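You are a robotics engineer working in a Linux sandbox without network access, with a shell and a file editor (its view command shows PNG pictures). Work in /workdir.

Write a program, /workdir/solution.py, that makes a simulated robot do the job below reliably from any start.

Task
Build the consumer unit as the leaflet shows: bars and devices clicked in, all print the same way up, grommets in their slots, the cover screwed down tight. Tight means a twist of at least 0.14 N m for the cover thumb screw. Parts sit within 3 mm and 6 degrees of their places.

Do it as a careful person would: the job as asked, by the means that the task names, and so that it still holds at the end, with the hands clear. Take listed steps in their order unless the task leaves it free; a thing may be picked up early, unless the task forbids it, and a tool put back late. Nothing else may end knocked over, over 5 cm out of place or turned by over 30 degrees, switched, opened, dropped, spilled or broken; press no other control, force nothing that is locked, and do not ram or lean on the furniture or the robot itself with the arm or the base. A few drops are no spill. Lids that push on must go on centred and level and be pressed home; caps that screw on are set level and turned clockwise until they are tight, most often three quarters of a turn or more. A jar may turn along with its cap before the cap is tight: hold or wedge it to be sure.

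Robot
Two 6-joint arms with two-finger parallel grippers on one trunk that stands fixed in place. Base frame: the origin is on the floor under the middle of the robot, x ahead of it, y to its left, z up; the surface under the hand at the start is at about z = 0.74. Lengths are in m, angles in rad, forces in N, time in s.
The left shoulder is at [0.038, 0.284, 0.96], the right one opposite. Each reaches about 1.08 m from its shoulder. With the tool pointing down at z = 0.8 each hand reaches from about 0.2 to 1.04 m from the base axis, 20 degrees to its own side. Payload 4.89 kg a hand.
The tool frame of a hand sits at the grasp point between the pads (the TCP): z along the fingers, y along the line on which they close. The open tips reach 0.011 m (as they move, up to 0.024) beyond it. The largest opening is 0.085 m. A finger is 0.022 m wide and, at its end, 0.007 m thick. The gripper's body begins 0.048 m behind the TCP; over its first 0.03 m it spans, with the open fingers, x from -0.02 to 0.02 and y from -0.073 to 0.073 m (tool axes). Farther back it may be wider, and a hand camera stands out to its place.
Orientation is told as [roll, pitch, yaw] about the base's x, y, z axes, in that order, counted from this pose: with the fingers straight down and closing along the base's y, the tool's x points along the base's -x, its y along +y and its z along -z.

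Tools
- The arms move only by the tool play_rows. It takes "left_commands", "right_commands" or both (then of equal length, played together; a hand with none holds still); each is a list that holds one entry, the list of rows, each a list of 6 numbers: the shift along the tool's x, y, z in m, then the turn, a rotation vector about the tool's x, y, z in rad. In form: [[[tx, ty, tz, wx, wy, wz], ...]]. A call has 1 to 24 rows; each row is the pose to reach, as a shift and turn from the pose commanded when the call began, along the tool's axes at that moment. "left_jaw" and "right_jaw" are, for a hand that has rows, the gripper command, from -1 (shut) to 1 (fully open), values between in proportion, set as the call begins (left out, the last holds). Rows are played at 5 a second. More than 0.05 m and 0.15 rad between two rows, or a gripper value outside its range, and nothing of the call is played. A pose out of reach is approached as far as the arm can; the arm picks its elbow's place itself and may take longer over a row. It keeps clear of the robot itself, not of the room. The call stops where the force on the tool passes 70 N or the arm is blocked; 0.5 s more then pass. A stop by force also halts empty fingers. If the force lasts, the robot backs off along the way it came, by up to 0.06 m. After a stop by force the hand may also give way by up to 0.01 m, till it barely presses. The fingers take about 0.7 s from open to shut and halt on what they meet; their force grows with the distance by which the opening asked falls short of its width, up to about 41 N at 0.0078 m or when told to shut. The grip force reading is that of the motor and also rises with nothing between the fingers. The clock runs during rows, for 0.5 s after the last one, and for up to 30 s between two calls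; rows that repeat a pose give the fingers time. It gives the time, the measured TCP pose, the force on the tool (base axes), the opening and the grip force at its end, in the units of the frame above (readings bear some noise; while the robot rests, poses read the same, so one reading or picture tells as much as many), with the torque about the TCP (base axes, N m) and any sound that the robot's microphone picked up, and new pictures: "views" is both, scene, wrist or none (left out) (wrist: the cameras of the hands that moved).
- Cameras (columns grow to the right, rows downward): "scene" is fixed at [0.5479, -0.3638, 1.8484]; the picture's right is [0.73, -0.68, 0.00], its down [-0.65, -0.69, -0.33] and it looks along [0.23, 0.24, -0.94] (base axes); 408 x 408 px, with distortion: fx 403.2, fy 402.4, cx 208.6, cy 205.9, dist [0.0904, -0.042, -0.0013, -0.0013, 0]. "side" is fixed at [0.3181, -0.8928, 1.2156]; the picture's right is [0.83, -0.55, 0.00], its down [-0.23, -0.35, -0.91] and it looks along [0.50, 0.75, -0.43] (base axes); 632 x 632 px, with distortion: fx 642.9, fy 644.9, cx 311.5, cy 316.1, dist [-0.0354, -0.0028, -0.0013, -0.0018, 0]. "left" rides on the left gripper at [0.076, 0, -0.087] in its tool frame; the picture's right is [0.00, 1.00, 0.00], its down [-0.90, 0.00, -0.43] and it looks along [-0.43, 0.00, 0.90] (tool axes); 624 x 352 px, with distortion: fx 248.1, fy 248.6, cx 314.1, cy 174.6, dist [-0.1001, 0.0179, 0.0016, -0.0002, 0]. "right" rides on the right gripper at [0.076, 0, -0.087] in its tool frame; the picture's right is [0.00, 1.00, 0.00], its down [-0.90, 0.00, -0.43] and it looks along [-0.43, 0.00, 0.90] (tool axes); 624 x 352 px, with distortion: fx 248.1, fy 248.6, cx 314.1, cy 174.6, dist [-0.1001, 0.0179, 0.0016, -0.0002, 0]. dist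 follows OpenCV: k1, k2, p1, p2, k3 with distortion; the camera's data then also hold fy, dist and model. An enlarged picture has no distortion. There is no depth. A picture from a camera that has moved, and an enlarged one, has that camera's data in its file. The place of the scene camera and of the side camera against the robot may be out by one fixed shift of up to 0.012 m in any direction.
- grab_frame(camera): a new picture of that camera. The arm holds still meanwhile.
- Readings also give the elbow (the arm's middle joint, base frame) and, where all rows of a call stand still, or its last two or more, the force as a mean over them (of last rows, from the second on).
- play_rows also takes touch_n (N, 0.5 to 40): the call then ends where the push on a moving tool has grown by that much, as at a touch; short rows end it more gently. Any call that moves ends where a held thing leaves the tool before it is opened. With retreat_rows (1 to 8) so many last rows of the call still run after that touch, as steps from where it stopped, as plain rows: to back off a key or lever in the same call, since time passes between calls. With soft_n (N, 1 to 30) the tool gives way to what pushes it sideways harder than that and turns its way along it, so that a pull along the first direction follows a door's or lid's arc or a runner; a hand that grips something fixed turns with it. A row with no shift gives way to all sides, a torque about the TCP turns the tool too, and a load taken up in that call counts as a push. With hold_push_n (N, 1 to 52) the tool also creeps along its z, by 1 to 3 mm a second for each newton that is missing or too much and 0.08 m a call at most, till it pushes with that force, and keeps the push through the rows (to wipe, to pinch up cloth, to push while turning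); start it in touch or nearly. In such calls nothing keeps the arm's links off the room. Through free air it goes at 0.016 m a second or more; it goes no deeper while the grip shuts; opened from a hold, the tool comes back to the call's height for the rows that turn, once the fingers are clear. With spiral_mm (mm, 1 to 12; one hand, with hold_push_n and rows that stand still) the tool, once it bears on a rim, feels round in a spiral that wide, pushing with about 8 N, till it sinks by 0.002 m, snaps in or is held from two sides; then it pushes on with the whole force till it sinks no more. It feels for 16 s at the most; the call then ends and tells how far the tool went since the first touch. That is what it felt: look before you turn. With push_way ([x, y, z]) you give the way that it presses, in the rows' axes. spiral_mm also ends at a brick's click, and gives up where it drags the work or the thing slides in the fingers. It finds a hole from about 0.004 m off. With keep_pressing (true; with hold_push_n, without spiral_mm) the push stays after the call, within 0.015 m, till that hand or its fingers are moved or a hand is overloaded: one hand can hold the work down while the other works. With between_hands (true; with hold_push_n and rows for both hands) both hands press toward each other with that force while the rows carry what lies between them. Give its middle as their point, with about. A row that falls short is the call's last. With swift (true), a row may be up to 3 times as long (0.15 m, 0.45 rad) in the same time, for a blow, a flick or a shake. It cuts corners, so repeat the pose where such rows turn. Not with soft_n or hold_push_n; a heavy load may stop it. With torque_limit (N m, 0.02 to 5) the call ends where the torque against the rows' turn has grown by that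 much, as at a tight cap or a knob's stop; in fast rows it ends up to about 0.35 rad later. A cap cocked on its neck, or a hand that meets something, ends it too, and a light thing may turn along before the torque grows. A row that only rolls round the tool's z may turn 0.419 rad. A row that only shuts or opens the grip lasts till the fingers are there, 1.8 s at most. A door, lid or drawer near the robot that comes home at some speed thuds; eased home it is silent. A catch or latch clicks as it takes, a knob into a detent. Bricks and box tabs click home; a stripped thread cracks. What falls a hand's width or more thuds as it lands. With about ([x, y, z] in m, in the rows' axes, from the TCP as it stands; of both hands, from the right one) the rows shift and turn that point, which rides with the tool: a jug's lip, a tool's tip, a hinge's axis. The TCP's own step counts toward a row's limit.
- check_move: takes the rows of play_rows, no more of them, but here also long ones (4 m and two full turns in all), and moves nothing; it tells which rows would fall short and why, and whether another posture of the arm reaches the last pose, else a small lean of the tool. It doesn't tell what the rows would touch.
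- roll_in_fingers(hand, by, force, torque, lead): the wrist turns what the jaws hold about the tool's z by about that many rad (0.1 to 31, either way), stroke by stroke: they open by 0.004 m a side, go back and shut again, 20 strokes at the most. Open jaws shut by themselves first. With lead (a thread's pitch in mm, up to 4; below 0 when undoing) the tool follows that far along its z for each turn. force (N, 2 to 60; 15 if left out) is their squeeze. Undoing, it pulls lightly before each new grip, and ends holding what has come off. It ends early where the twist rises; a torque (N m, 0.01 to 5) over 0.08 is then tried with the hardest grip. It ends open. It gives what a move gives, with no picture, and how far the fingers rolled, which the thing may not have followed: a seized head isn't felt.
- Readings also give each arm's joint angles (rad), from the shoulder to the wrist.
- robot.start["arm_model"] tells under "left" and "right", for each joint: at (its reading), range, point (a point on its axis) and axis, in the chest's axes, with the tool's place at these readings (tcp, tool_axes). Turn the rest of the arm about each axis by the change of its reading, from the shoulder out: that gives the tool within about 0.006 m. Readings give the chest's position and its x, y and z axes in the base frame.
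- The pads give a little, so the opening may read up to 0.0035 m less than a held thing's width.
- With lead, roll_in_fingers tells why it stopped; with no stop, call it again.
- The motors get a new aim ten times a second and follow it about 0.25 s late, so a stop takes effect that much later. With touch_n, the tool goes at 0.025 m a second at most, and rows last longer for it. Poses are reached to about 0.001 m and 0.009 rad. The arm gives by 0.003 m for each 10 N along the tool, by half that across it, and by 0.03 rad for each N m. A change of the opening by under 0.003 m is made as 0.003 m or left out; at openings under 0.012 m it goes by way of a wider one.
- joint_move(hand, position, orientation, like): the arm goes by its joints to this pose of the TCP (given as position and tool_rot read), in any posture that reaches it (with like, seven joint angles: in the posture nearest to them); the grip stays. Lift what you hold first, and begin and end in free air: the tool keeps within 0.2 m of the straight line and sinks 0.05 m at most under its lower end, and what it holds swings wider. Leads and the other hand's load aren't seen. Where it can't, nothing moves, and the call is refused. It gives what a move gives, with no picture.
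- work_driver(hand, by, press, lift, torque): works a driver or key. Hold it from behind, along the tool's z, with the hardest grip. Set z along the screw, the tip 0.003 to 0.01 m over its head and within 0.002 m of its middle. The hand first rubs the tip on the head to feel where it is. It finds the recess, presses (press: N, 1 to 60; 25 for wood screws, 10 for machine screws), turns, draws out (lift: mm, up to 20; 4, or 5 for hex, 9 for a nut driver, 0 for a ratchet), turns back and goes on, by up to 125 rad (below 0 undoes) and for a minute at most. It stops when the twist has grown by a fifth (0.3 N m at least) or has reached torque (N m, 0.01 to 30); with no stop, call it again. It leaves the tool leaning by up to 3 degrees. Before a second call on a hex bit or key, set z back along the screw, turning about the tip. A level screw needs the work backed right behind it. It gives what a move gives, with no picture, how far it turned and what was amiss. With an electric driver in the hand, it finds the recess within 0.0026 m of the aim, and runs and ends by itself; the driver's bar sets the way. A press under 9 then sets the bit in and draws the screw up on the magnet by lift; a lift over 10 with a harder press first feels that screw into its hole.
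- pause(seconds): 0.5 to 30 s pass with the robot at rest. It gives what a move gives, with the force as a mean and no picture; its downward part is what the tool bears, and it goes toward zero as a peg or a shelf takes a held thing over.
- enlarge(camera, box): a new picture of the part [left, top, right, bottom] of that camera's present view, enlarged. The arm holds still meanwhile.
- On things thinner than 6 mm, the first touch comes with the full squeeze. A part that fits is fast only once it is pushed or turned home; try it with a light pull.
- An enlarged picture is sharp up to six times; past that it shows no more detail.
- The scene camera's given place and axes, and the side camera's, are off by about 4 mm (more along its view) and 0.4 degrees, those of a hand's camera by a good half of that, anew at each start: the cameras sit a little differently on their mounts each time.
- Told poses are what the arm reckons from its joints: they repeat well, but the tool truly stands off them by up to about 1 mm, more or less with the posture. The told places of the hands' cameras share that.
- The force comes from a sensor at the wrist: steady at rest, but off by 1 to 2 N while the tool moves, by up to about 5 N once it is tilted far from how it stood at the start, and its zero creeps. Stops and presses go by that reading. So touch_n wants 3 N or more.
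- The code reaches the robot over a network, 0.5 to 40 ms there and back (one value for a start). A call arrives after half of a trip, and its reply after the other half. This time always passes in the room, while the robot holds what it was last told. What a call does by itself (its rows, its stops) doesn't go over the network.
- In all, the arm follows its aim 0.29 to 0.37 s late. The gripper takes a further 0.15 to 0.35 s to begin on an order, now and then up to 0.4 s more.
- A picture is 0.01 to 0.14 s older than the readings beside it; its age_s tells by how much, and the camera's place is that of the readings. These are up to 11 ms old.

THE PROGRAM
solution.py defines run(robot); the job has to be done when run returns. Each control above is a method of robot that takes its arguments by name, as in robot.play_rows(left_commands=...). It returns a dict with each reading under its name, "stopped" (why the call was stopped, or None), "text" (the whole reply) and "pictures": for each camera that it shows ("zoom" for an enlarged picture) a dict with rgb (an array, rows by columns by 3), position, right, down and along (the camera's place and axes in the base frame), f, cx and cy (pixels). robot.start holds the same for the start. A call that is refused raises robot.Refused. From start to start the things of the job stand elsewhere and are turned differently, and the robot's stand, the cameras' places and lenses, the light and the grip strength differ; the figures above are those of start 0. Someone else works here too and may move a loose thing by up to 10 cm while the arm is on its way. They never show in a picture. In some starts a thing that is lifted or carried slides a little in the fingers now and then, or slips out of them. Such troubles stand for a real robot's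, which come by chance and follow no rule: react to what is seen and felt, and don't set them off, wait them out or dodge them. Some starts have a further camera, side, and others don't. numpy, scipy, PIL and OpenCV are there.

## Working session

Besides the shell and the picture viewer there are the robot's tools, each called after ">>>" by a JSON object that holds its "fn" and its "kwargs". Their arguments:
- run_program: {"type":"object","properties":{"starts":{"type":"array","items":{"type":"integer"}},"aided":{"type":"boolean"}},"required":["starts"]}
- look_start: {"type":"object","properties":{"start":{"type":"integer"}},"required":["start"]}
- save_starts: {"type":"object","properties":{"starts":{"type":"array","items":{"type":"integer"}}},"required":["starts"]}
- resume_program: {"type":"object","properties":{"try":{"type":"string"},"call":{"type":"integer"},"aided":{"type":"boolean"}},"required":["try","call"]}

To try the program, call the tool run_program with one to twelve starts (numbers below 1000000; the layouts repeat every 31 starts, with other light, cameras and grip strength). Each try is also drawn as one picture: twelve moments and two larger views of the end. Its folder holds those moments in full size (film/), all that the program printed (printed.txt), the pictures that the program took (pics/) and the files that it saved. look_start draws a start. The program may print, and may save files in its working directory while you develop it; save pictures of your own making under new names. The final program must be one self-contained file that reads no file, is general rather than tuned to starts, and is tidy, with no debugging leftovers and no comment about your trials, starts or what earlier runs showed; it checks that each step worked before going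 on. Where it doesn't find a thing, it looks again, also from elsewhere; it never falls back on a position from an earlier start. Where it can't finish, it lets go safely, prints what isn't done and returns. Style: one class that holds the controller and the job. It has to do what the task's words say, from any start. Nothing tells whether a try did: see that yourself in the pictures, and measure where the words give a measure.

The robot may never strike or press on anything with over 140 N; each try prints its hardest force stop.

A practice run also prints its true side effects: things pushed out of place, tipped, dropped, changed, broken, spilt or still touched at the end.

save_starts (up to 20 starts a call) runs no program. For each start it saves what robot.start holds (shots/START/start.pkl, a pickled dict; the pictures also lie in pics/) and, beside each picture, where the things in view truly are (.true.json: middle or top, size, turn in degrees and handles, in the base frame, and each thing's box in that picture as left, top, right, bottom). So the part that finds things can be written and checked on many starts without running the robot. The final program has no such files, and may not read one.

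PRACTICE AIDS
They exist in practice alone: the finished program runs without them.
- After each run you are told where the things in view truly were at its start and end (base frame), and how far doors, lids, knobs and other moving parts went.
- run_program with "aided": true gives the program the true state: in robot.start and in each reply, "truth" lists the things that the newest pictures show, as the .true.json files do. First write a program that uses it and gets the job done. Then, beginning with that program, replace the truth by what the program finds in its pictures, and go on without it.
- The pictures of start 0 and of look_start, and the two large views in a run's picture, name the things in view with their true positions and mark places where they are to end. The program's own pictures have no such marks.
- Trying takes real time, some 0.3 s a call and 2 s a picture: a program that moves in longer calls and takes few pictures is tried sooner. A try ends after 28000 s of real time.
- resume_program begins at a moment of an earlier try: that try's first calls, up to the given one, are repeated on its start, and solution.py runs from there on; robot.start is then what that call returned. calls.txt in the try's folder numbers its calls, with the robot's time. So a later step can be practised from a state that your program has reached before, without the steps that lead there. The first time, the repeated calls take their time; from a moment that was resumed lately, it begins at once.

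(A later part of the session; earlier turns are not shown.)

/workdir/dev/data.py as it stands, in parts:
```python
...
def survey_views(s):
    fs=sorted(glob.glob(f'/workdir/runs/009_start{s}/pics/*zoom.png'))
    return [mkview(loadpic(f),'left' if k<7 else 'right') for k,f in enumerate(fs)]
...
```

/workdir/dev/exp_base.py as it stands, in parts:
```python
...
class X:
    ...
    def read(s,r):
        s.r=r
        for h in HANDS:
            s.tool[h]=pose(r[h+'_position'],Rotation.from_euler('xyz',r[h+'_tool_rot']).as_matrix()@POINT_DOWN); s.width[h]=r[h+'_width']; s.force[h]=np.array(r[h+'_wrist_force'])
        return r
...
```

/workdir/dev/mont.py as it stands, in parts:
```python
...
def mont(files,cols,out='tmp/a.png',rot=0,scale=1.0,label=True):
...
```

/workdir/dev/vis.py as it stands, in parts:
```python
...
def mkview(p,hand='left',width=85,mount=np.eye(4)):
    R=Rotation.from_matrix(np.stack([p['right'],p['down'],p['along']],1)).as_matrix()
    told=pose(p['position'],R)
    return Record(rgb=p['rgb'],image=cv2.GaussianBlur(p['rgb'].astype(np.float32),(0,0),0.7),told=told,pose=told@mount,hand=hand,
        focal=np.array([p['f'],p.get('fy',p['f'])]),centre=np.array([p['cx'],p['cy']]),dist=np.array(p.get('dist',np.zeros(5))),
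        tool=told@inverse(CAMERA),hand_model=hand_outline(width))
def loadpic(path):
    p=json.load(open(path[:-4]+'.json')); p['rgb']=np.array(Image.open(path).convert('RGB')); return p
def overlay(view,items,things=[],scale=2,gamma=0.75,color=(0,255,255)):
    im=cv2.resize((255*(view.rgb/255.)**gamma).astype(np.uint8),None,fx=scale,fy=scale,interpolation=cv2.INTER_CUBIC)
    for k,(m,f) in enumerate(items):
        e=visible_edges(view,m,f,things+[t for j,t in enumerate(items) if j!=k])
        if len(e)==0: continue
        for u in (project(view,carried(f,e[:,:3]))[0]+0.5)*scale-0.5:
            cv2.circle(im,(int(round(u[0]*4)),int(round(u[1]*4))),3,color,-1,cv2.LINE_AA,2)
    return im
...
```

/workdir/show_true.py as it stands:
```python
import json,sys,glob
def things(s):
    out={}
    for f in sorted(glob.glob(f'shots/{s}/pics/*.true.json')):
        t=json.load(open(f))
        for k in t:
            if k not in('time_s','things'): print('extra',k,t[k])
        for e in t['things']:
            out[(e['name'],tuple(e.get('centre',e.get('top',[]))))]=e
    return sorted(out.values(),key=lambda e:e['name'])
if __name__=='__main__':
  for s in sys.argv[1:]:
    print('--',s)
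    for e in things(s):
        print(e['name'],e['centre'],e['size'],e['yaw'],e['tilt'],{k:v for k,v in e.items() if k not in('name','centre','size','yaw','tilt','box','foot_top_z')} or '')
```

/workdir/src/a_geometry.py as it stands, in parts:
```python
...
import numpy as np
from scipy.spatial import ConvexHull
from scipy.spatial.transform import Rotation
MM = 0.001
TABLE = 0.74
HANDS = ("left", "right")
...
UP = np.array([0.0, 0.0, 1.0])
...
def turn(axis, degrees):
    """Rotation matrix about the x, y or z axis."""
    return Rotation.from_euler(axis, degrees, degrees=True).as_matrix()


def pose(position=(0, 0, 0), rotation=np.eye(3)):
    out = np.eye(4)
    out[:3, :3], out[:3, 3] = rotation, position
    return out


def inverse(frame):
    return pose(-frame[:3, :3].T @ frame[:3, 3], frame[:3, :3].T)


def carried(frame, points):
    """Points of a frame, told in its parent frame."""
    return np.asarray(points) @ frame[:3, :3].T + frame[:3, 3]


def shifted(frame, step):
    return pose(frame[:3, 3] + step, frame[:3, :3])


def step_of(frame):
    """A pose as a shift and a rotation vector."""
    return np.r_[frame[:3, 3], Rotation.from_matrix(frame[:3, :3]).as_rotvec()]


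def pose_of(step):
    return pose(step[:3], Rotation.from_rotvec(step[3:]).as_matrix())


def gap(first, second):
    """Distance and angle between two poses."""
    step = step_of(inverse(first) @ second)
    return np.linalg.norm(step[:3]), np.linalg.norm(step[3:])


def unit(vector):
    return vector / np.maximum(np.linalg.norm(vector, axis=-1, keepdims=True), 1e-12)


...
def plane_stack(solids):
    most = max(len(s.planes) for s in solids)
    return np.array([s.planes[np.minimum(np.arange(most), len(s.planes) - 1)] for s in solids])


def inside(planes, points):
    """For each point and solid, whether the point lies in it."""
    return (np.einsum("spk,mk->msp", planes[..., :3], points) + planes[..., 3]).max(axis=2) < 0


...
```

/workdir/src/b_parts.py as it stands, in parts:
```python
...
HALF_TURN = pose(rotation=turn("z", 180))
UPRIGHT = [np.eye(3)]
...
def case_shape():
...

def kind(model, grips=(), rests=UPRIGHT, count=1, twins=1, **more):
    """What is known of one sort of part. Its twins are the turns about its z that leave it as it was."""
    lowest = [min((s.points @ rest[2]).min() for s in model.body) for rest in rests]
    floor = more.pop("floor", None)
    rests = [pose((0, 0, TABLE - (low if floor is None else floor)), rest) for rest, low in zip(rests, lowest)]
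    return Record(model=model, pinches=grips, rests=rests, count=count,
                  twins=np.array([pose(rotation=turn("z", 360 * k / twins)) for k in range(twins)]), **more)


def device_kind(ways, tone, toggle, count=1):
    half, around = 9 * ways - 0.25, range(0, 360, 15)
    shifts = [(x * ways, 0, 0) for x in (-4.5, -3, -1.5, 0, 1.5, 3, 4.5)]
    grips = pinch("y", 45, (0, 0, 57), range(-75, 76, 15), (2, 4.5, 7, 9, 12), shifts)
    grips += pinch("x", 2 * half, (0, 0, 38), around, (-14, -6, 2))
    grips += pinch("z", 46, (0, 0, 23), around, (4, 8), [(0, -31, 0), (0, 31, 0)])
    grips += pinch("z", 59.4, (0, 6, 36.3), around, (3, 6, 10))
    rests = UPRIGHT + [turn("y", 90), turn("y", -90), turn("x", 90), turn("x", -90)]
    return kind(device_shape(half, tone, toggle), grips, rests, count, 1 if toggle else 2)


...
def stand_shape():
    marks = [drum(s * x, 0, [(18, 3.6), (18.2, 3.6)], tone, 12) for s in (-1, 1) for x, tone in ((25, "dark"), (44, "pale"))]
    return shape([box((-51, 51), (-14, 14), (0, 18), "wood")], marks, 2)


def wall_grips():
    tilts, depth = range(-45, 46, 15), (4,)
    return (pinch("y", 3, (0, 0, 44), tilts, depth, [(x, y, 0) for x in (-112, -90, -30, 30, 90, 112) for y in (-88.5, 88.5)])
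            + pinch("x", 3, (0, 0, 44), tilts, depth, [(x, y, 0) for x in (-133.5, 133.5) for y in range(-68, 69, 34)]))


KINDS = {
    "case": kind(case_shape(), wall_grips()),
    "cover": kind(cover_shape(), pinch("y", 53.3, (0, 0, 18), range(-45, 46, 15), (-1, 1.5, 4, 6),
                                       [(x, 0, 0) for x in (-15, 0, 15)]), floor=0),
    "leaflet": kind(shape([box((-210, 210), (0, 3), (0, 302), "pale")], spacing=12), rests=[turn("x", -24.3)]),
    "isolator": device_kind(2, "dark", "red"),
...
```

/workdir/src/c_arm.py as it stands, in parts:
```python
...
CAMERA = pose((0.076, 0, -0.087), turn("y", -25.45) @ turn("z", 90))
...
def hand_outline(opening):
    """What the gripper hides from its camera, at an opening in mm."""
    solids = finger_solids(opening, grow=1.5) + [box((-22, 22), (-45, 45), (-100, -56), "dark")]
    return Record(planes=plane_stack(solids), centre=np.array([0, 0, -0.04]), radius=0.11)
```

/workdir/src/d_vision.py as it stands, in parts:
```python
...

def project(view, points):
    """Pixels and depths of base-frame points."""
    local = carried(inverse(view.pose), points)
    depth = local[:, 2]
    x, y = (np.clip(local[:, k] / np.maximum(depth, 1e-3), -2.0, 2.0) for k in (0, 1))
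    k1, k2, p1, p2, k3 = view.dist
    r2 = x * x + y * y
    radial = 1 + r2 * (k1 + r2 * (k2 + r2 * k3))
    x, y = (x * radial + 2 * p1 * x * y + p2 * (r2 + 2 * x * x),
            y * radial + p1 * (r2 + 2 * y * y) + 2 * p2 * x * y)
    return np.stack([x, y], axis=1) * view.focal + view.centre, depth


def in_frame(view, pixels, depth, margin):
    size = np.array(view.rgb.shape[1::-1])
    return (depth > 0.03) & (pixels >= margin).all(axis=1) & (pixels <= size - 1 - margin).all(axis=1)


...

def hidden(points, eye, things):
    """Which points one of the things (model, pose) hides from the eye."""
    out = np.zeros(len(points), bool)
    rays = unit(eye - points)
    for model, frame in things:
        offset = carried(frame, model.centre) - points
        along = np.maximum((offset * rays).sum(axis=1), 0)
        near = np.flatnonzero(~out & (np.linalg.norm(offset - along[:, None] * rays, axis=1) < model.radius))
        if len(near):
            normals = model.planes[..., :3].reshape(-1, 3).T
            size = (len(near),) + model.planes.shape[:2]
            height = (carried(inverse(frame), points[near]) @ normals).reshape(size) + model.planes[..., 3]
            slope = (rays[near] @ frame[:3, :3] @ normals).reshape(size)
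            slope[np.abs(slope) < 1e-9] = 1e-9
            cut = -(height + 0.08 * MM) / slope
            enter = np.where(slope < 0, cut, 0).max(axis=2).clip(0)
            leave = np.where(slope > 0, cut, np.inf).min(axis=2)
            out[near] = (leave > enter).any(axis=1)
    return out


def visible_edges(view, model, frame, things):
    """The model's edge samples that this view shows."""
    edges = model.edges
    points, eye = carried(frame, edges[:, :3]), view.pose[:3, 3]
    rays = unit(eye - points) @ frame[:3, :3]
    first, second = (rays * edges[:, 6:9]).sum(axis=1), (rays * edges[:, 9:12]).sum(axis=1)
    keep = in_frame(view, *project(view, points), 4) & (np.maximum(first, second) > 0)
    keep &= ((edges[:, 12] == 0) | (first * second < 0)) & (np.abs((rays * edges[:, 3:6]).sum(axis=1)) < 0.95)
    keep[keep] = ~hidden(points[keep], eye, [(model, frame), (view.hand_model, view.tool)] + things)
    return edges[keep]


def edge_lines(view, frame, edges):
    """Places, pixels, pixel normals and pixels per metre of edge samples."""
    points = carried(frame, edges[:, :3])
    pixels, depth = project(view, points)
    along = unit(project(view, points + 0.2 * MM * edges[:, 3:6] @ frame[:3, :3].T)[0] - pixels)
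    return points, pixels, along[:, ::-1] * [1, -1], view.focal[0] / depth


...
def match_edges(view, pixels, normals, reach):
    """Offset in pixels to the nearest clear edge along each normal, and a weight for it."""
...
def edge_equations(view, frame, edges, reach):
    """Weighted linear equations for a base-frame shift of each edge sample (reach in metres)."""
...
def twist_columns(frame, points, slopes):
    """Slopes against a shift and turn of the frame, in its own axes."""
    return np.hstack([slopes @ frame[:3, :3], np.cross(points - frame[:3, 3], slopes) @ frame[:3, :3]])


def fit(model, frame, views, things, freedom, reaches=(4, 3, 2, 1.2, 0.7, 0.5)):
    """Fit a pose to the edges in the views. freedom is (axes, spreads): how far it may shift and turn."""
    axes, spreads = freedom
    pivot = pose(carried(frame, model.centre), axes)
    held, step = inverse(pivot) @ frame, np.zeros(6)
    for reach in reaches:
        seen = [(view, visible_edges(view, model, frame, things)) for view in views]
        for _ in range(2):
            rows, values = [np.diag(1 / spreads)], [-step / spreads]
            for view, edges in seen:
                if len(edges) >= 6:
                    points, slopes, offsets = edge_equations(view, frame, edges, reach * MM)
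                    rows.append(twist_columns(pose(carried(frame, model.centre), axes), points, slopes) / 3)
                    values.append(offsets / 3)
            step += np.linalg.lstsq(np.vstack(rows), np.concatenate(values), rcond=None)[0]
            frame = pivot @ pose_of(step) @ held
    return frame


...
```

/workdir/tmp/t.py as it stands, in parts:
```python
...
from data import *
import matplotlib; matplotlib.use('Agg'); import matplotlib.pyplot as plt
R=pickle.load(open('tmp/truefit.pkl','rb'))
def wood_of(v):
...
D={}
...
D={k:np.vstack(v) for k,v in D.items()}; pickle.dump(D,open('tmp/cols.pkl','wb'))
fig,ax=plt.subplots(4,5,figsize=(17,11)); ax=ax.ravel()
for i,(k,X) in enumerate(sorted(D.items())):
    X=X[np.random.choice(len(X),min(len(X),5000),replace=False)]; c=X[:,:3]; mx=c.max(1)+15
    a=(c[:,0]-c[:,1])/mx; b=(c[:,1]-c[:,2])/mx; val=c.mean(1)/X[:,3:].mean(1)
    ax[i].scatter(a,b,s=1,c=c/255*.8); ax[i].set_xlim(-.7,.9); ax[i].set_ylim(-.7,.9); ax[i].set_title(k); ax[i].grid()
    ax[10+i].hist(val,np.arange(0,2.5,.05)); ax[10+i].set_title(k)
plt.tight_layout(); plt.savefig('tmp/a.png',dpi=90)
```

View /workdir/tmp/a.png

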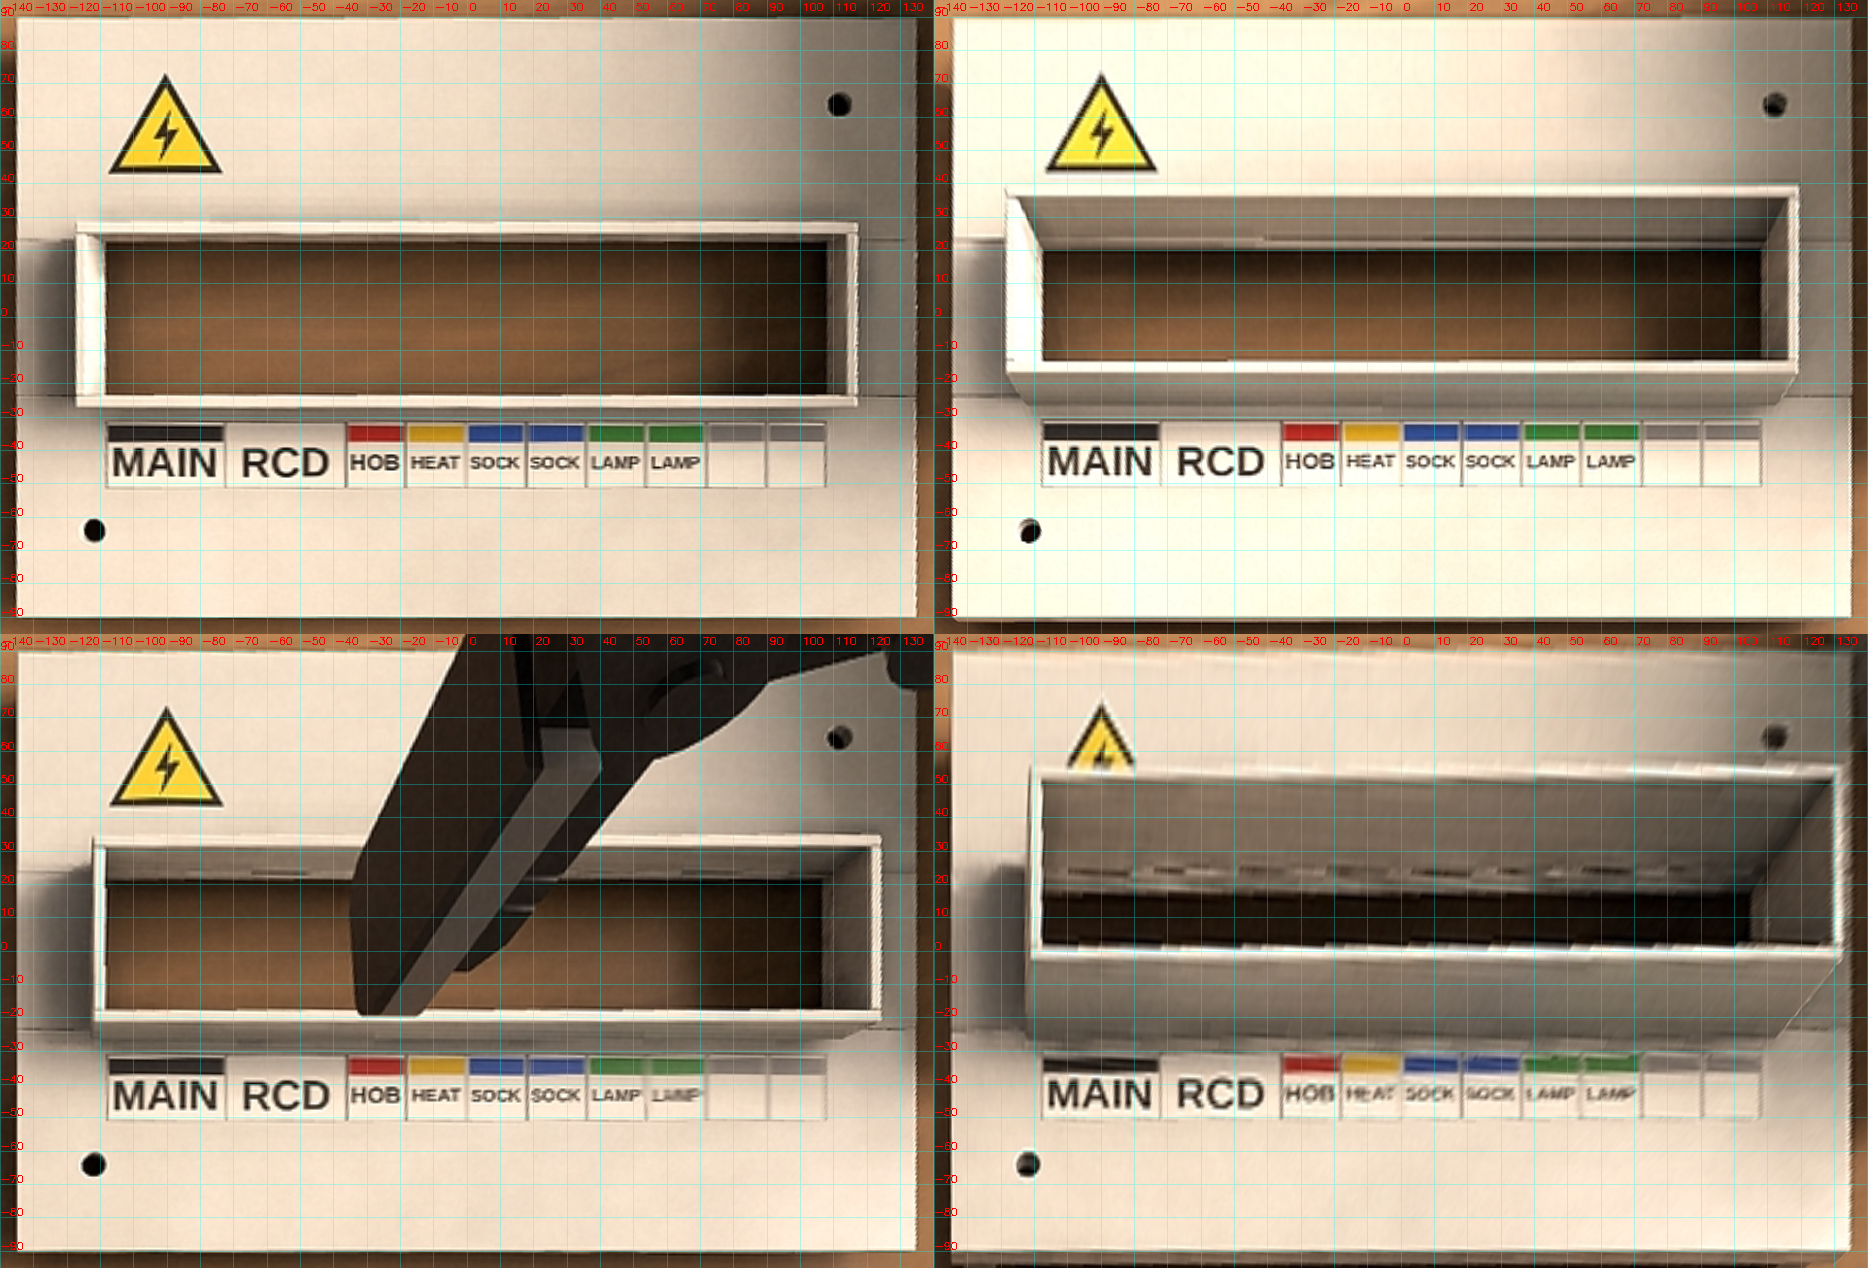

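```bash
cd /workdir && python3 - <<'E'
s=open('tmp/t.py').read()
s=s.replace("import matplotlib; matplotlib.use('Agg'); import matplotlib.pyplot as plt\n","")
s=s[:s.index("fig,ax=")]+'''
ims=[]
for i,(k,X) in enumerate(sorted(D.items())):
    X=X[np.random.choice(len(X),min(len(X),6000),replace=False)]; c=X[:,:3]; mx=c.max(1)+15
    a=(c[:,0]-c[:,1])/mx; b=(c[:,1]-c[:,2])/mx; val=c.mean(1)/X[:,3:].mean(1)
    im=np.full((320,320,3),255,np.uint8)
    for g in np.arange(-.6,.9,.2): q=int((g+.7)*200); im[:,q]=im[319-q]=(220,220,220) if abs(g)>.01 else (120,120,120)
    im[(319-(b+.7)*200).astype(int).clip(0,319),((a+.7)*200).astype(int).clip(0,319)]=c*.75
    cv2.putText(im,k,(5,15),0,.5,(0,0,0)); ims.append(im); print(k,np.percentile(val,[2,10,25,50,75,90,98]).round(2))
mont(ims,5)
'''
open('tmp/t.py','w').write(s)
E
python3 tmp/t.py
```

```text
0 [(122, 104, 83), (153, 109, 72), (154, 110, 78), (158, 120, 83), (157, 118, 81), (170, 129, 89)]
1 [(182, 147, 101), (137, 108, 74), (139, 109, 76), (202, 165, 110), (175, 144, 96), (206, 167, 112)]
2 [(189, 149, 107), (153, 119, 86), (160, 124, 87), (142, 127, 104), (166, 128, 94), (175, 135, 102)]
3 [(147, 116, 82), (137, 108, 77), (145, 114, 81), (164, 131, 92), (155, 124, 89), (172, 137, 98)]
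4 [(163, 124, 95), (129, 99, 77), (151, 115, 88), (202, 167, 133), (146, 117, 91), (230, 190, 153)]
5 [(133, 102, 75), (113, 87, 64), (118, 90, 66), (150, 114, 81), (157, 121, 88), (172, 132, 95)]
6 [(133, 98, 65), (129, 95, 64), (135, 100, 66), (165, 124, 83), (165, 124, 84), (175, 132, 89)]
7 [(100, 86, 70), (139, 100, 65), (140, 99, 67), (169, 127, 85), (143, 106, 72), (188, 143, 96)]
8 [(124, 93, 63), (129, 98, 68), (125, 93, 64), (191, 146, 99), (185, 142, 96), (192, 147, 100)]
9 [(160, 123, 89), (140, 107, 77), (148, 113, 81), (198, 150, 105), (153, 113, 79), (213, 161, 115)]
13 [(157, 121, 84), (122, 92, 63), (146, 111, 77), (171, 125, 87), (144, 103, 68), (215, 157, 105)]
14 [(134, 104, 74), (135, 105, 74), (116, 89, 62), (156, 123, 85), (160, 127, 90), (171, 137, 97)]
blue [0.25 0.38 0.54 0.8  1.01 1.2  1.47]
brass [0.31 0.4  0.51 0.67 0.92 1.15 1.53]
dark [0.11 0.21 0.36 0.45 0.58 0.8  1.22]
green [0.19 0.33 0.43 0.62 0.87 1.14 1.5 ]
grey [0.37 0.66 0.99 1.15 1.35 1.52 1.74]
pale [0.24 0.41 0.6  0.92 1.28 1.57 1.97]
red [0.27 0.36 0.49 0.66 0.89 1.13 1.38]
white [0.47 0.82 1.31 1.76 1.99 2.15 2.38]
wood [0.35 0.55 0.74 0.95 1.07 1.19 1.37]
yellow [0.42 0.52 0.65 0.93 1.27 1.64 1.98]
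```

View /workdir/tmp/a.png

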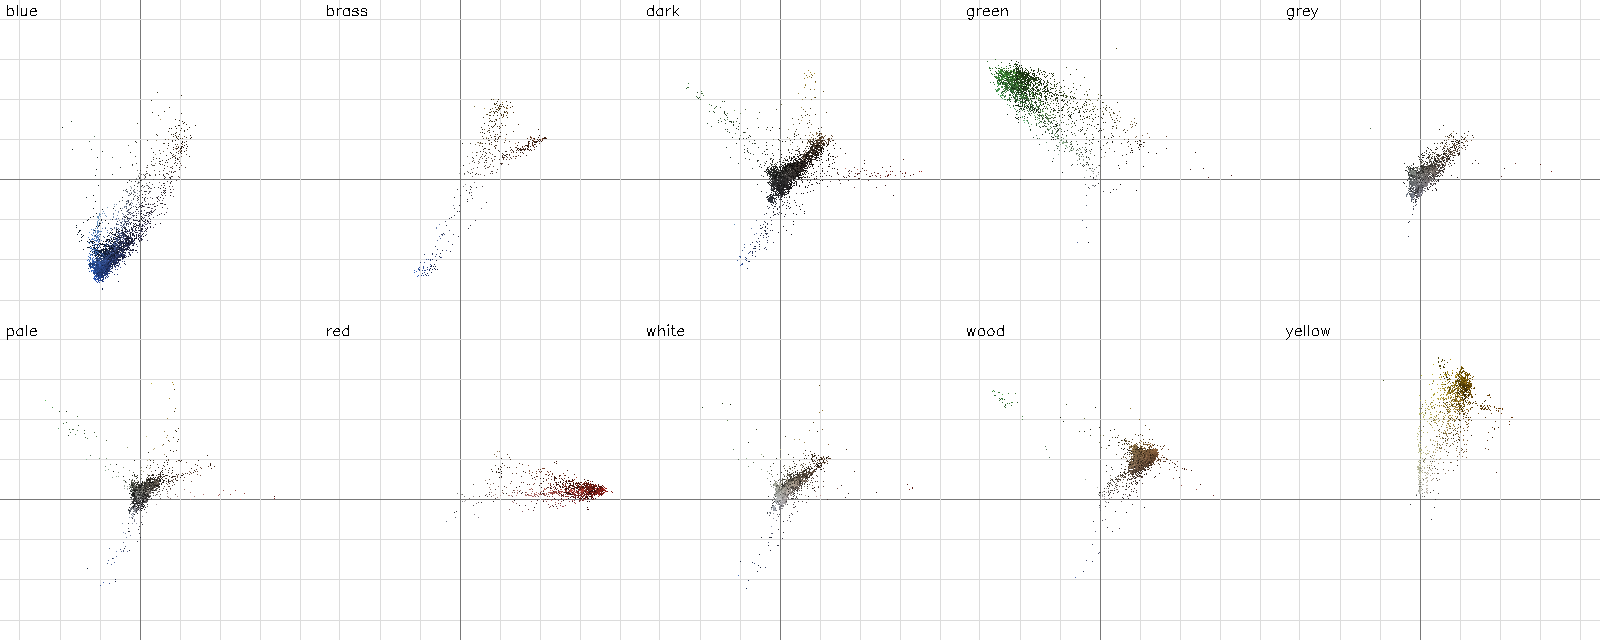

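```bash
cd /workdir && python3 - <<'E'
s=open('src/d_vision.py').read()
a=s.index('def project'); b=s.index('def in_frame')
s=s[:a]+'''def project(view, points):
    """Pixels and depths of base-frame points."""
    local = carried(inverse(view.pose), points)
    return local[:, :2] / np.maximum(local[:, 2:], 1e-3) * view.focal + view.centre, local[:, 2]


'''+s[b:]
s=s.replace('view.focal[0] / depth','view.focal / depth').replace('view.rgb.shape','view.image.shape')
s=s.replace('''def hidden(points, eye, things):
    """Which points one of the things (model, pose) hides from the eye."""''','''def hidden(points, eye, things):
    """Which points one of the things (model, pose) hides from the eye."""''')
a=s.index('def fit(')
s=s[:a]+'''def fit(members, frame, views, things, freedom, reaches=(4, 3, 2, 1.2, 0.7, 0.5)):
    """Fit the pose of a rigid group (model, pose in the group) to the edges in the views.

    freedom is (axes, spreads): how far the group may shift along and turn about these axes.
    """
    axes, spreads = freedom
    centre = members[0][0].centre
    pivot = pose(carried(frame, centre), axes)
    held, step = inverse(pivot) @ frame, np.zeros(6)
    for reach in reaches:
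        placed = [(model, frame @ offset) for model, offset in members]
        seen = [(view, offset, visible_edges(view, model, frame @ offset, things + placed))
                for view in views for model, offset in members]
        for _ in range(2):
            rows, values = [np.diag(1 / spreads)], [-step / spreads]
            for view, offset, edges in seen:
                if len(edges) >= 6:
                    points, slopes, offsets = edge_equations(view, frame @ offset, edges, reach * MM)
                    rows.append(twist_columns(pose(carried(frame, centre), axes), points, slopes) / 3)
                    values.append(offsets / 3)
            step += np.linalg.lstsq(np.vstack(rows), np.concatenate(values), rcond=None)[0]
            frame = pivot @ pose_of(step) @ held
    return frame


def calibrate(parts, views, mounts, reaches):
    """Fit how the cameras sit on the hands together with the places of the parts on the table."""
    first_view, first_part = 6 * len(HANDS), 6 * len(HANDS) + 3 * len(views)
    spreads = np.r_[np.tile([3 * MM] * 3 + [0.005] * 3, len(HANDS)), np.full(3 * len(views), 0.3 * MM),
                    np.tile([0.01, 0.01, 0.2], len(parts))]
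    state = np.r_[np.concatenate([step_of(mounts[hand]) for hand in HANDS]), np.zeros(len(spreads) - first_view)]
    for reach in reaches:
        normal, right = np.diag(spreads ** -2), -state / spreads ** 2
        things = outlines(parts)
        for (v, view), (p, part) in product(enumerate(views), enumerate(parts)):
            edges = visible_edges(view, part.kind.model, part.frame, things)
            if len(edges) >= 6:
                points, slopes, offsets = edge_equations(view, part.frame, edges, reach * MM)
                rows = np.hstack([-twist_columns(view.pose, points, slopes), -slopes,
                                  twist_columns(pose(part.frame[:3, 3]), points, slopes)[:, [0, 1, 5]]]) / 2
                columns = np.r_[6 * HANDS.index(view.hand) + np.arange(6), first_view + 3 * v + np.arange(3),
                                first_part + 3 * p + np.arange(3)]
                normal[np.ix_(columns, columns)] += rows.T @ rows
                right[columns] += rows.T @ offsets / 2
        change = np.linalg.solve(normal, right)
        state[:first_part] += change[:first_part]
        mounts.update({hand: pose_of(step) for hand, step in zip(HANDS, state[:first_view].reshape(-1, 6))})
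        for view, slip in zip(views, state[first_view:first_part].reshape(-1, 3)):
            view.pose = shifted(view.told @ mounts[view.hand], slip)
        for part, (x, y, yaw) in zip(parts, change[first_part:].reshape(-1, 3)):
            part.frame = pose(part.frame[:3, 3] + [x, y, 0], turn("z", np.degrees(yaw)) @ part.frame[:3, :3])


def outlines(parts):
    return [(part.kind.model, part.frame) for part in parts]


def edge_support(model, frame, views, things):
    """For each visible sample of the model's outline, how well an edge of the picture bears it out."""
    hits = [np.zeros(0)]
    for view in views:
        edges = visible_edges(view, model, frame, things)
        rays = carried(inverse(frame), view.pose[:3, 3]) - edges[:, :3]
        edges = edges[(rays * edges[:, 6:9]).sum(axis=1) * (rays * edges[:, 9:12]).sum(axis=1) < 0]
        if len(edges) >= 6:
            _, pixels, normals, scale = edge_lines(view, frame, edges)
            offset, weight = match_edges(view, pixels, normals, 3.0)
            hits.append(weight * np.exp(-0.5 * (offset / np.maximum(1.2, 0.7 * MM * scale)) ** 2))
    return np.concatenate(hits)
'''
s=s.replace('''    keep[keep] = ~hidden(points[keep], eye, [(model, frame), (view.hand_model, view.tool)] + things)''','''    others = [thing for thing in things if thing[0] is not model or not np.array_equal(thing[1], frame)]
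    keep[keep] = ~hidden(points[keep], eye, [(model, frame)] + view.blinds + others)''')
open('src/d_vision.py','w').write(s)
s=open('src/b_parts.py').read()
s=s.replace('(0, 18), "wood")','(0, 18), "light")')
open('src/b_parts.py','w').write(s)
s=open('src/c_arm.py').read()
s=s.replace('return Record(planes=plane_stack(solids),','return Record(body=solids, planes=plane_stack(solids),')
open('src/c_arm.py','w').write(s)
E
cat > src/e_finding.py <<'E'
# ---------------------------------------------------------------- finding things

LABELS = ("wood", "light", "white", "grey", "dark", "red", "yellow", "blue", "green")
CHROMA = {"red": (0.6, 0.04), "yellow": (0.17, 0.52), "blue": (-0.15, -0.33), "green": (-0.33, 0.4)}
LIKENESS = {tone: np.array([likes.get(label, -1.0) for label in LABELS], np.float32) for tone, likes in {
    "wood": {"wood": 1, "light": 1}, "light": {"light": 1, "wood": -0.2, "yellow": 0.5},
    "white": {"white": 1, "grey": 0.5, "dark": -0.6}, "grey": {"white": 0.2, "grey": 1, "dark": 0},
    "dark": {"grey": 0, "dark": 1}, "pale": {"white": 1, "grey": 1, "dark": 0.3},
    "brass": {"yellow": 1, "light": 0.5, "wood": 0.3, "red": 0.3, "dark": 0.3, "grey": 0},
    **{tone: {tone: 1, "dark": -0.2, "white": -0.5} for tone in CHROMA}}.items()}
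CELL, CORNER, CELLS = 0.003, np.array([0.42, -0.84]), (300, 560)
ON_TABLE = (np.eye(3), np.array([0.01, 0.01, 1e-5, 1e-4, 1e-4, 0.2]))
ANY_WAY = (np.eye(3), np.array([0.006, 0.006, 0.006, 0.15, 0.15, 0.15]))


def colour_labels(image, usual_wood):
    """The colour of each pixel as an index into LABELS, judged against the table's wood; and the wood's brightness."""
    red, green, blue = np.moveaxis(image, 2, 0)
    chroma = np.dstack([red - green, green - blue]) / (image.max(axis=2, keepdims=True) + 15)
    value, wood_chroma = image.mean(axis=2), np.array([0.21, 0.2])
    woody = (np.linalg.norm(chroma - wood_chroma, axis=2) < 0.09) & (value > 60)
    if woody.mean() > 0.15:
        wood_chroma, usual_wood = np.median(chroma[woody], axis=0), np.median(value[woody])
    nearest = np.argmin([((chroma - centre) ** 2).sum(axis=2)
                         for centre in (wood_chroma, 0.15 * wood_chroma, *CHROMA.values())], axis=0)
    wood = (nearest == 0).astype(np.float32)
    light = value * cv2.blur(wood, (81, 81)) > 1.12 * cv2.blur(value * wood, (81, 81))
    neutral = 4 - np.digitize(value / usual_wood, (0.72, 1.5))
    labels = np.select([value < 0.3 * usual_wood, nearest == 0, nearest == 1], [4, light, neutral], nearest + 3)
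    return labels.astype(np.uint8), usual_wood


def free_pixels(view, things):
    """1 where neither the hand nor one of the things shows."""
    mask = np.ones(view.labels.shape, np.uint8)
    for model, frame in view.blinds + things:
        for s in model.body:
            pixels, depth = project(view, carried(frame, s.points))
            if (depth > 0.005).sum() > 2:
                cv2.fillConvexPoly(mask, cv2.convexHull(pixels[depth > 0.005].round().astype(np.int32)), 0)
    return cv2.erode(mask, np.ones((5, 5))).astype(np.float32)


def tone_map(views, masks, tone, height):
    """Over the grid of the table: how well the views agree that there is this tone at this height."""
    total = np.zeros(CELLS[::-1] + (2,), np.float32)
    for view, mask in zip(views, masks):
        lens = np.array([[view.focal, 0, view.centre[0]], [0, view.focal, view.centre[1]], [0, 0, 1]])
        plane = np.array([[CELL, 0, CORNER[0]], [0, CELL, CORNER[1]], [0, 0, height], [0, 0, 1]])
        warp = lens @ inverse(view.pose)[:3] @ plane
        ahead = np.add.outer(warp[2, 1] * np.arange(CELLS[1]), warp[2, 0] * np.arange(CELLS[0]) + warp[2, 2]) > 0
        total += ahead[..., None] * cv2.warpPerspective(np.dstack([LIKENESS[tone][view.labels] * mask, mask]), warp,
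                                                        CELLS, flags=cv2.INTER_LINEAR | cv2.WARP_INVERSE_MAP)
    return (total[..., 0] - 0.15) / (total[..., 1] + 0.3)


def cells_of(points):
    cells = np.round((points[..., :2] - CORNER) / CELL).astype(int)
    return cells[..., 1].clip(0, CELLS[1] - 1), cells[..., 0].clip(0, CELLS[0] - 1)


def bench_map(views):
    """The cells that belong to the table top."""
    wood = tone_map(views, [free_pixels(view, []) for view in views], "wood", TABLE) > 0
    wood = cv2.morphologyEx(wood.astype(np.uint8), cv2.MORPH_OPEN, np.ones((5, 5)))
    regions = cv2.findContours(wood, cv2.RETR_EXTERNAL, cv2.CHAIN_APPROX_SIMPLE)[0]
    return cv2.fillConvexPoly(np.zeros_like(wood), cv2.convexHull(max(regions, key=cv2.contourArea)), 1)


def template(model, rest):
    """Points of the top of a resting part and of the rim round it, with the tone of each and its weight."""
    rng = np.random.default_rng(0)
    points, tones = carried(rest, model.faces.points), model.faces.tones
    top = (model.faces.normals @ rest[2, :3] > 0.3) & (points[:, 2] < TABLE + 0.09)
    top[top] = ~hidden(points[top] + 0.3 * MM * UP, 100 * UP, [(model, rest)])
    points, tones = points[top], tones[top]
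    names, counts = np.unique(tones, return_counts=True)
    shares = np.sqrt(counts) / np.sqrt(counts).sum()
    chosen = np.concatenate([rng.choice(np.flatnonzero(tones == name), int(70 * share) + 1)
                             for name, share in zip(names, shares)])
    rim = points[rng.choice(len(points), 3000)] + 6 * MM * unit(rng.normal(size=(3000, 3)) * [1, 1, 0])
    rim = rim[~hidden(rim * [1, 1, 0], 100 * UP, [(model, rest)]) & (KDTree(points[:, :2]).query(rim[:, :2])[0] > 4.5 * MM)][:40]
    return (np.vstack([points[chosen], rim]), np.r_[tones[chosen], [names[counts.argmax()]] * len(rim)],
            np.r_[np.full(len(chosen), 1 / len(chosen)), np.full(len(rim), -0.5 / len(rim))])


def proposals(kind, views, things, bench):
    """Poses in which a part of this kind may rest on the table, the likeliest first."""
    masks = [free_pixels(view, things) for view in views]
    layer = lru_cache(maxsize=None)(lambda tone, level: tone_map(views, masks, tone, TABLE + 5 * MM * level))
    model, found = kind.model, []
    stride = 2 if model.radius > 0.1 else 1
    yaws = np.arange(0, 360, 5 if model.radius > 0.1 else 10)
    for rest in kind.rests:
        rest = shifted(rest, -carried(rest, model.centre) * [1, 1, 0])
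        points, tones, weights = template(model, rest)
        layers = [layer(tone, round((z - TABLE) / (5 * MM))) for tone, z in zip(tones, points[:, 2])]
        span = int(1.6 * np.linalg.norm(points[:, :2], axis=1).mean() / CELL) | 1
        rough = cv2.blur(np.mean([each for each, weight in zip(layers, weights) if weight > 0], axis=0), (span, span))
        rough = np.where(bench > 0, rough, -9)[::stride, ::stride]
        likely = np.unravel_index(np.argsort(-rough, axis=None)[:2500], rough.shape)
        places = CORNER + CELL * stride * np.stack(likely[::-1], axis=1)
        offsets = np.array([points @ turn("z", yaw).T for yaw in yaws])[..., :2]
        scores = sum(weight * each[cells_of(places[:, None] + offsets[:, k])]
                     for k, (each, weight) in enumerate(zip(layers, weights)))
        for _ in range(2 * kind.count + 2):
            where, which = np.unravel_index(scores.argmax(), scores.shape)
            found.append((scores[where, which], pose((*places[where], 0), turn("z", yaws[which])) @ rest))
            scores[np.linalg.norm(places - places[where], axis=1) < 0.5 * model.radius] = -9
    return sorted(found, key=lambda entry: -entry[0])


def colour_support(model, frame, views, things):
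    """How well the colours in the views agree with the model's visible faces, from -1 to 1."""
    faces, total, weight = model.faces, 0.0, 3.0
    points, normals = carried(frame, faces.points), faces.normals @ frame[:3, :3].T
    for view in views:
        eye = view.pose[:3, 3]
        pixels, depth = project(view, points)
        facing = (unit(eye - points) * normals).sum(axis=1)
        seen = in_frame(view, pixels, depth, 1) & (facing > 0.2)
        seen[seen] = ~hidden(points[seen], eye, [(model, frame)] + view.blinds + things)
        labels = view.labels[tuple(pixels[seen].round().astype(int).T[::-1])]
        total += facing[seen] @ np.array([LIKENESS[tone][label] for tone, label in zip(faces.tones[seen], labels)])
        weight += facing[seen].sum()
    return total / weight


def belief(model, frame, views, things):
    """How well colours and edges bear a pose out: about 0.7 if it is right, under 0.3 if it is wrong."""
    hits = edge_support(model, frame, views, things)
    return (colour_support(model, frame, views, things) + hits.sum() / (len(hits) + 10)) / 2


def showing(views, model, frame):
    """The views in which some of a model lies."""
    points = carried(frame, model.edges[::10, :3])
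    return [view for view in views if in_frame(view, *project(view, points), 4).mean() > 0.2]


def overlap(model, frame, things):
    """The share of a model's surface that lies within other things."""
    points = carried(frame, model.faces.points[::4] - 1.5 * MM * model.faces.normals[::4])
    return sum(inside(other.planes, carried(inverse(place), points)).any(axis=1).mean() for other, place in things
               if np.linalg.norm(carried(place, other.centre) - carried(frame, model.centre)) < other.radius + model.radius)


def settle(kind, frame, views, things, freedom=ON_TABLE, reaches=(5, 3, 2, 1.2)):
    """Fit a pose and take the right way round. Returns the belief in it and the pose."""
    model, views = kind.model, showing(views, kind.model, frame)
    frame = fit([(model, np.eye(4))], frame, views, things, freedom, reaches)
    about_middle = pose(model.centre) @ HALF_TURN @ pose(-model.centre)
    ways = [frame] + [frame @ about_middle] * kind.handed
    return max(((belief(model, way, views, things), way) for way in ways), key=lambda entry: entry[0])


def find(name, count, views, things, bench):
    """Up to count resting parts of one kind, apart from the known things."""
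    kind, found = KINDS[name], []
    listed = proposals(kind, views, things, bench)
    fitted = [settle(kind, frame, views, things) for score, frame in listed[:2 * count + 4]
              if score > min(0.5, listed[0][0] - 0.3)]
    for score, frame in sorted(fitted, key=lambda entry: -entry[0]):
        if score > 0.3 and len(found) < count and overlap(kind.model, frame, things + outlines(found)) < 0.03:
            found.append(Record(name=name, kind=kind, frame=frame, score=score, rest=[round(s,2) for s,_ in fitted], prop=[round(s,2) for s,_ in listed[:6]]))
    return found
E
sed -i 's/from scipy.spatial import ConvexHull/from scipy.spatial import ConvexHull, KDTree/' src/a_geometry.py
python3 - <<'E'
s=open('/workdir/src/b_parts.py').read()
s=s.replace('def kind(model, grips=(), rests=UPRIGHT, count=1, twins=1, **more):','def kind(model, grips=(), rests=UPRIGHT, count=1, twins=1, handed=False, **more):').replace('rests=rests, count=count,','rests=rests, count=count, handed=handed,')
s=s.replace('1 if toggle else 2)','1 if toggle else 2, bool(toggle))').replace('kind(case_shape(), wall_grips())','kind(case_shape(), wall_grips(), handed=True)').replace('floor=0)','handed=True, floor=0)')
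open('/workdir/src/b_parts.py','w').write(s)
s=open('/workdir/dev/vis.py').read()
a=s.index('    return Record(rgb'); b=s.index('def loadpic')
s=s[:a]+'''    im=cv2.GaussianBlur(p['rgb'].astype(np.float32),(0,0),0.7)
    return Record(rgb=p['rgb'],image=im,told=told,pose=told@mount,hand=hand,focal=p['f'],centre=np.array([p['cx'],p['cy']]),
        labels=colour_labels(im,110)[0],blinds=[(hand_outline(width),told@inverse(CAMERA))])
'''+s[b:]
open('/workdir/dev/vis.py','w').write(s)
E
cat > dev/t_find.py <<'E'
import sys,time; sys.path.insert(0,'dev')
from data import *
R=pickle.load(open('tmp/truefit.pkl','rb'))
for s in map(int,sys.argv[1:]):
    V=survey_views(s); t=time.time(); bench=bench_map(V); parts=[]; mounts={h:np.eye(4) for h in HANDS}
    for n,K in KINDS.items():
        t1=time.time(); f=find(n,K.count,V,outlines(parts),bench); parts+=f
        if n=='blank': calibrate(parts,V,mounts,(3,2,1.5,1))
        err=[]
        for p in f:
            c=[(gap(F@tw,p.frame)) for k,F in R[s] if k==n for tw in list(K.twins)+[HALF_TURN]]
            if c: e=min(c,key=lambda g:g[0]+g[1]*.03); err.append((round(e[0]*1000,1),round(np.degrees(e[1]))))
        bad=len(f)<K.count or any(e[0]>4 or e[1]>8 for e in err)
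        if bad or len(sys.argv)==2: print(s,n,'BAD' if bad else '',[round(float(p.score),2) for p in f],np.array(err).ravel(),np.array(f[0].rest) if f else '',np.array(f[0].prop) if f else '',round(time.time()-t1,1))
    print(s,'time',round(time.time()-t),'min score',min((round(float(p.score),2),p.name) for p in parts),[(step_of(mounts[h])*1000).round(1) for h in HANDS])
    pickle.dump(([(p.name,p.frame) for p in parts],mounts,bench),open(f'tmp/found{s}.pkl','wb'))
    mont([overlay(V[i],outlines(parts),scale=1) for i in (1,2,3,4,8,10)],3,out=f'tmp/f{s}.png')
E
python3 dev/t_find.py 0
```

```text
0 case  [0.7] [0.3 0. ] [ 0.7   0.19 -0.04  0.  ] [0.58 0.43 0.39 0.35] 2.5
0 cover  [0.83] [0.2 0. ] [0.83] [0.86 0.27 0.26 0.22] 1.0
0 leaflet  [0.76] [] [0.76 0.42 0.33] [1.03 0.57 0.55 0.45] 1.6
0 isolator  [0.59] [0.8 1. ] [ 0.59  0.58  0.09 -0.13  0.08] [0.73 0.72 0.47 0.43 0.43 0.42] 2.6
0 RCD  [0.61] [1.3 1. ] [ 0.61  0.36  0.19  0.28 -0.    0.18] [1.06 0.83 0.58 0.56 0.55 0.54] 2.7
0 red breaker  [0.57] [0.4 1. ] [ 0.57 -0.11 -0.24 -0.25 -0.24 -0.1 ] [0.42 0.37 0.37 0.37 0.37 0.31] 2.9
0 yellow breaker BAD [] []   2.8
0 blue breaker  [0.7, 0.46] [0.6 0.  0.8 0. ] [ 0.46  0.7   0.17 -0.14 -0.24 -0.24 -0.29 -0.26] [0.59 0.57 0.43 0.37 0.37 0.37] 2.9
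0 green breaker  [0.7, 0.44] [0.1 0.  0.3 0. ] [ 0.7   0.44  0.05 -0.24 -0.24 -0.04] [0.66 0.56 0.39 0.37 0.37 0.36] 3.3
0 blank  [0.72, 0.71] [1.4 0.  0.6 1. ] [ 0.72  0.71  0.72  0.71 -0.12  0.11  0.2  -0.03] [1.07 1.06 1.02 1.01 0.66 0.65] 3.2
0 blue bar BAD [0.7] [ 23.8 179. ] [ 0.7   0.46  0.35  0.26  0.35 -0.02] [0.95 0.86 0.65 0.62 0.6  0.6 ] 1.9
0 green bar  [0.69] [] [0.69 0.55 0.51 0.5  0.43 0.37] [1.04 0.88 0.72 0.69 0.67 0.51] 1.7
0 stand  [0.8] [] [0.8] [0.65 0.34 0.33 0.3 ] 0.5
0 grommet BAD [0.65, 0.64, 0.36] [ 21.5  90.  378.9 101.  462.  110. ] [ 0.65 -0.1   0.55  0.27 -0.22 -0.17  0.64  0.3  -0.09  0.36] [0.95 0.92 0.92 0.91 0.9  0.9 ] 1.7
0 screw  [0.7, 0.49] [] [0.37 0.33 0.46 0.49 0.46 0.27 0.7  0.39] [1.02 1.   0.98 0.97 0.95 0.86] 1.3
0 time 33 min score (0.36, 'grommet') [array([-0.5, -0.1, -0.6, -2. ,  1.8,  1.7]), array([ 0.8, -0.2,  3.8, -0.3, -4.5,  2.1])]
```

```bash
cd /workdir && cat > dev/lab.py <<'E'
import sys,time; sys.path.insert(0,'dev')
from data import *
PAL=np.array([(150,100,60),(255,170,90),(255,255,255),(140,140,140),(0,0,0),(255,0,0),(255,255,0),(0,60,255),(0,200,0)],np.uint8)
if __name__=='__main__':
    s=int(sys.argv[1]); V=survey_views(s); ids=list(map(int,sys.argv[2:]))
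    mont([V[i].rgb for i in ids]+[PAL[V[i].labels] for i in ids],len(ids))
E
python3 dev/lab.py 0 1 10 13
```

```text
(no output)
```

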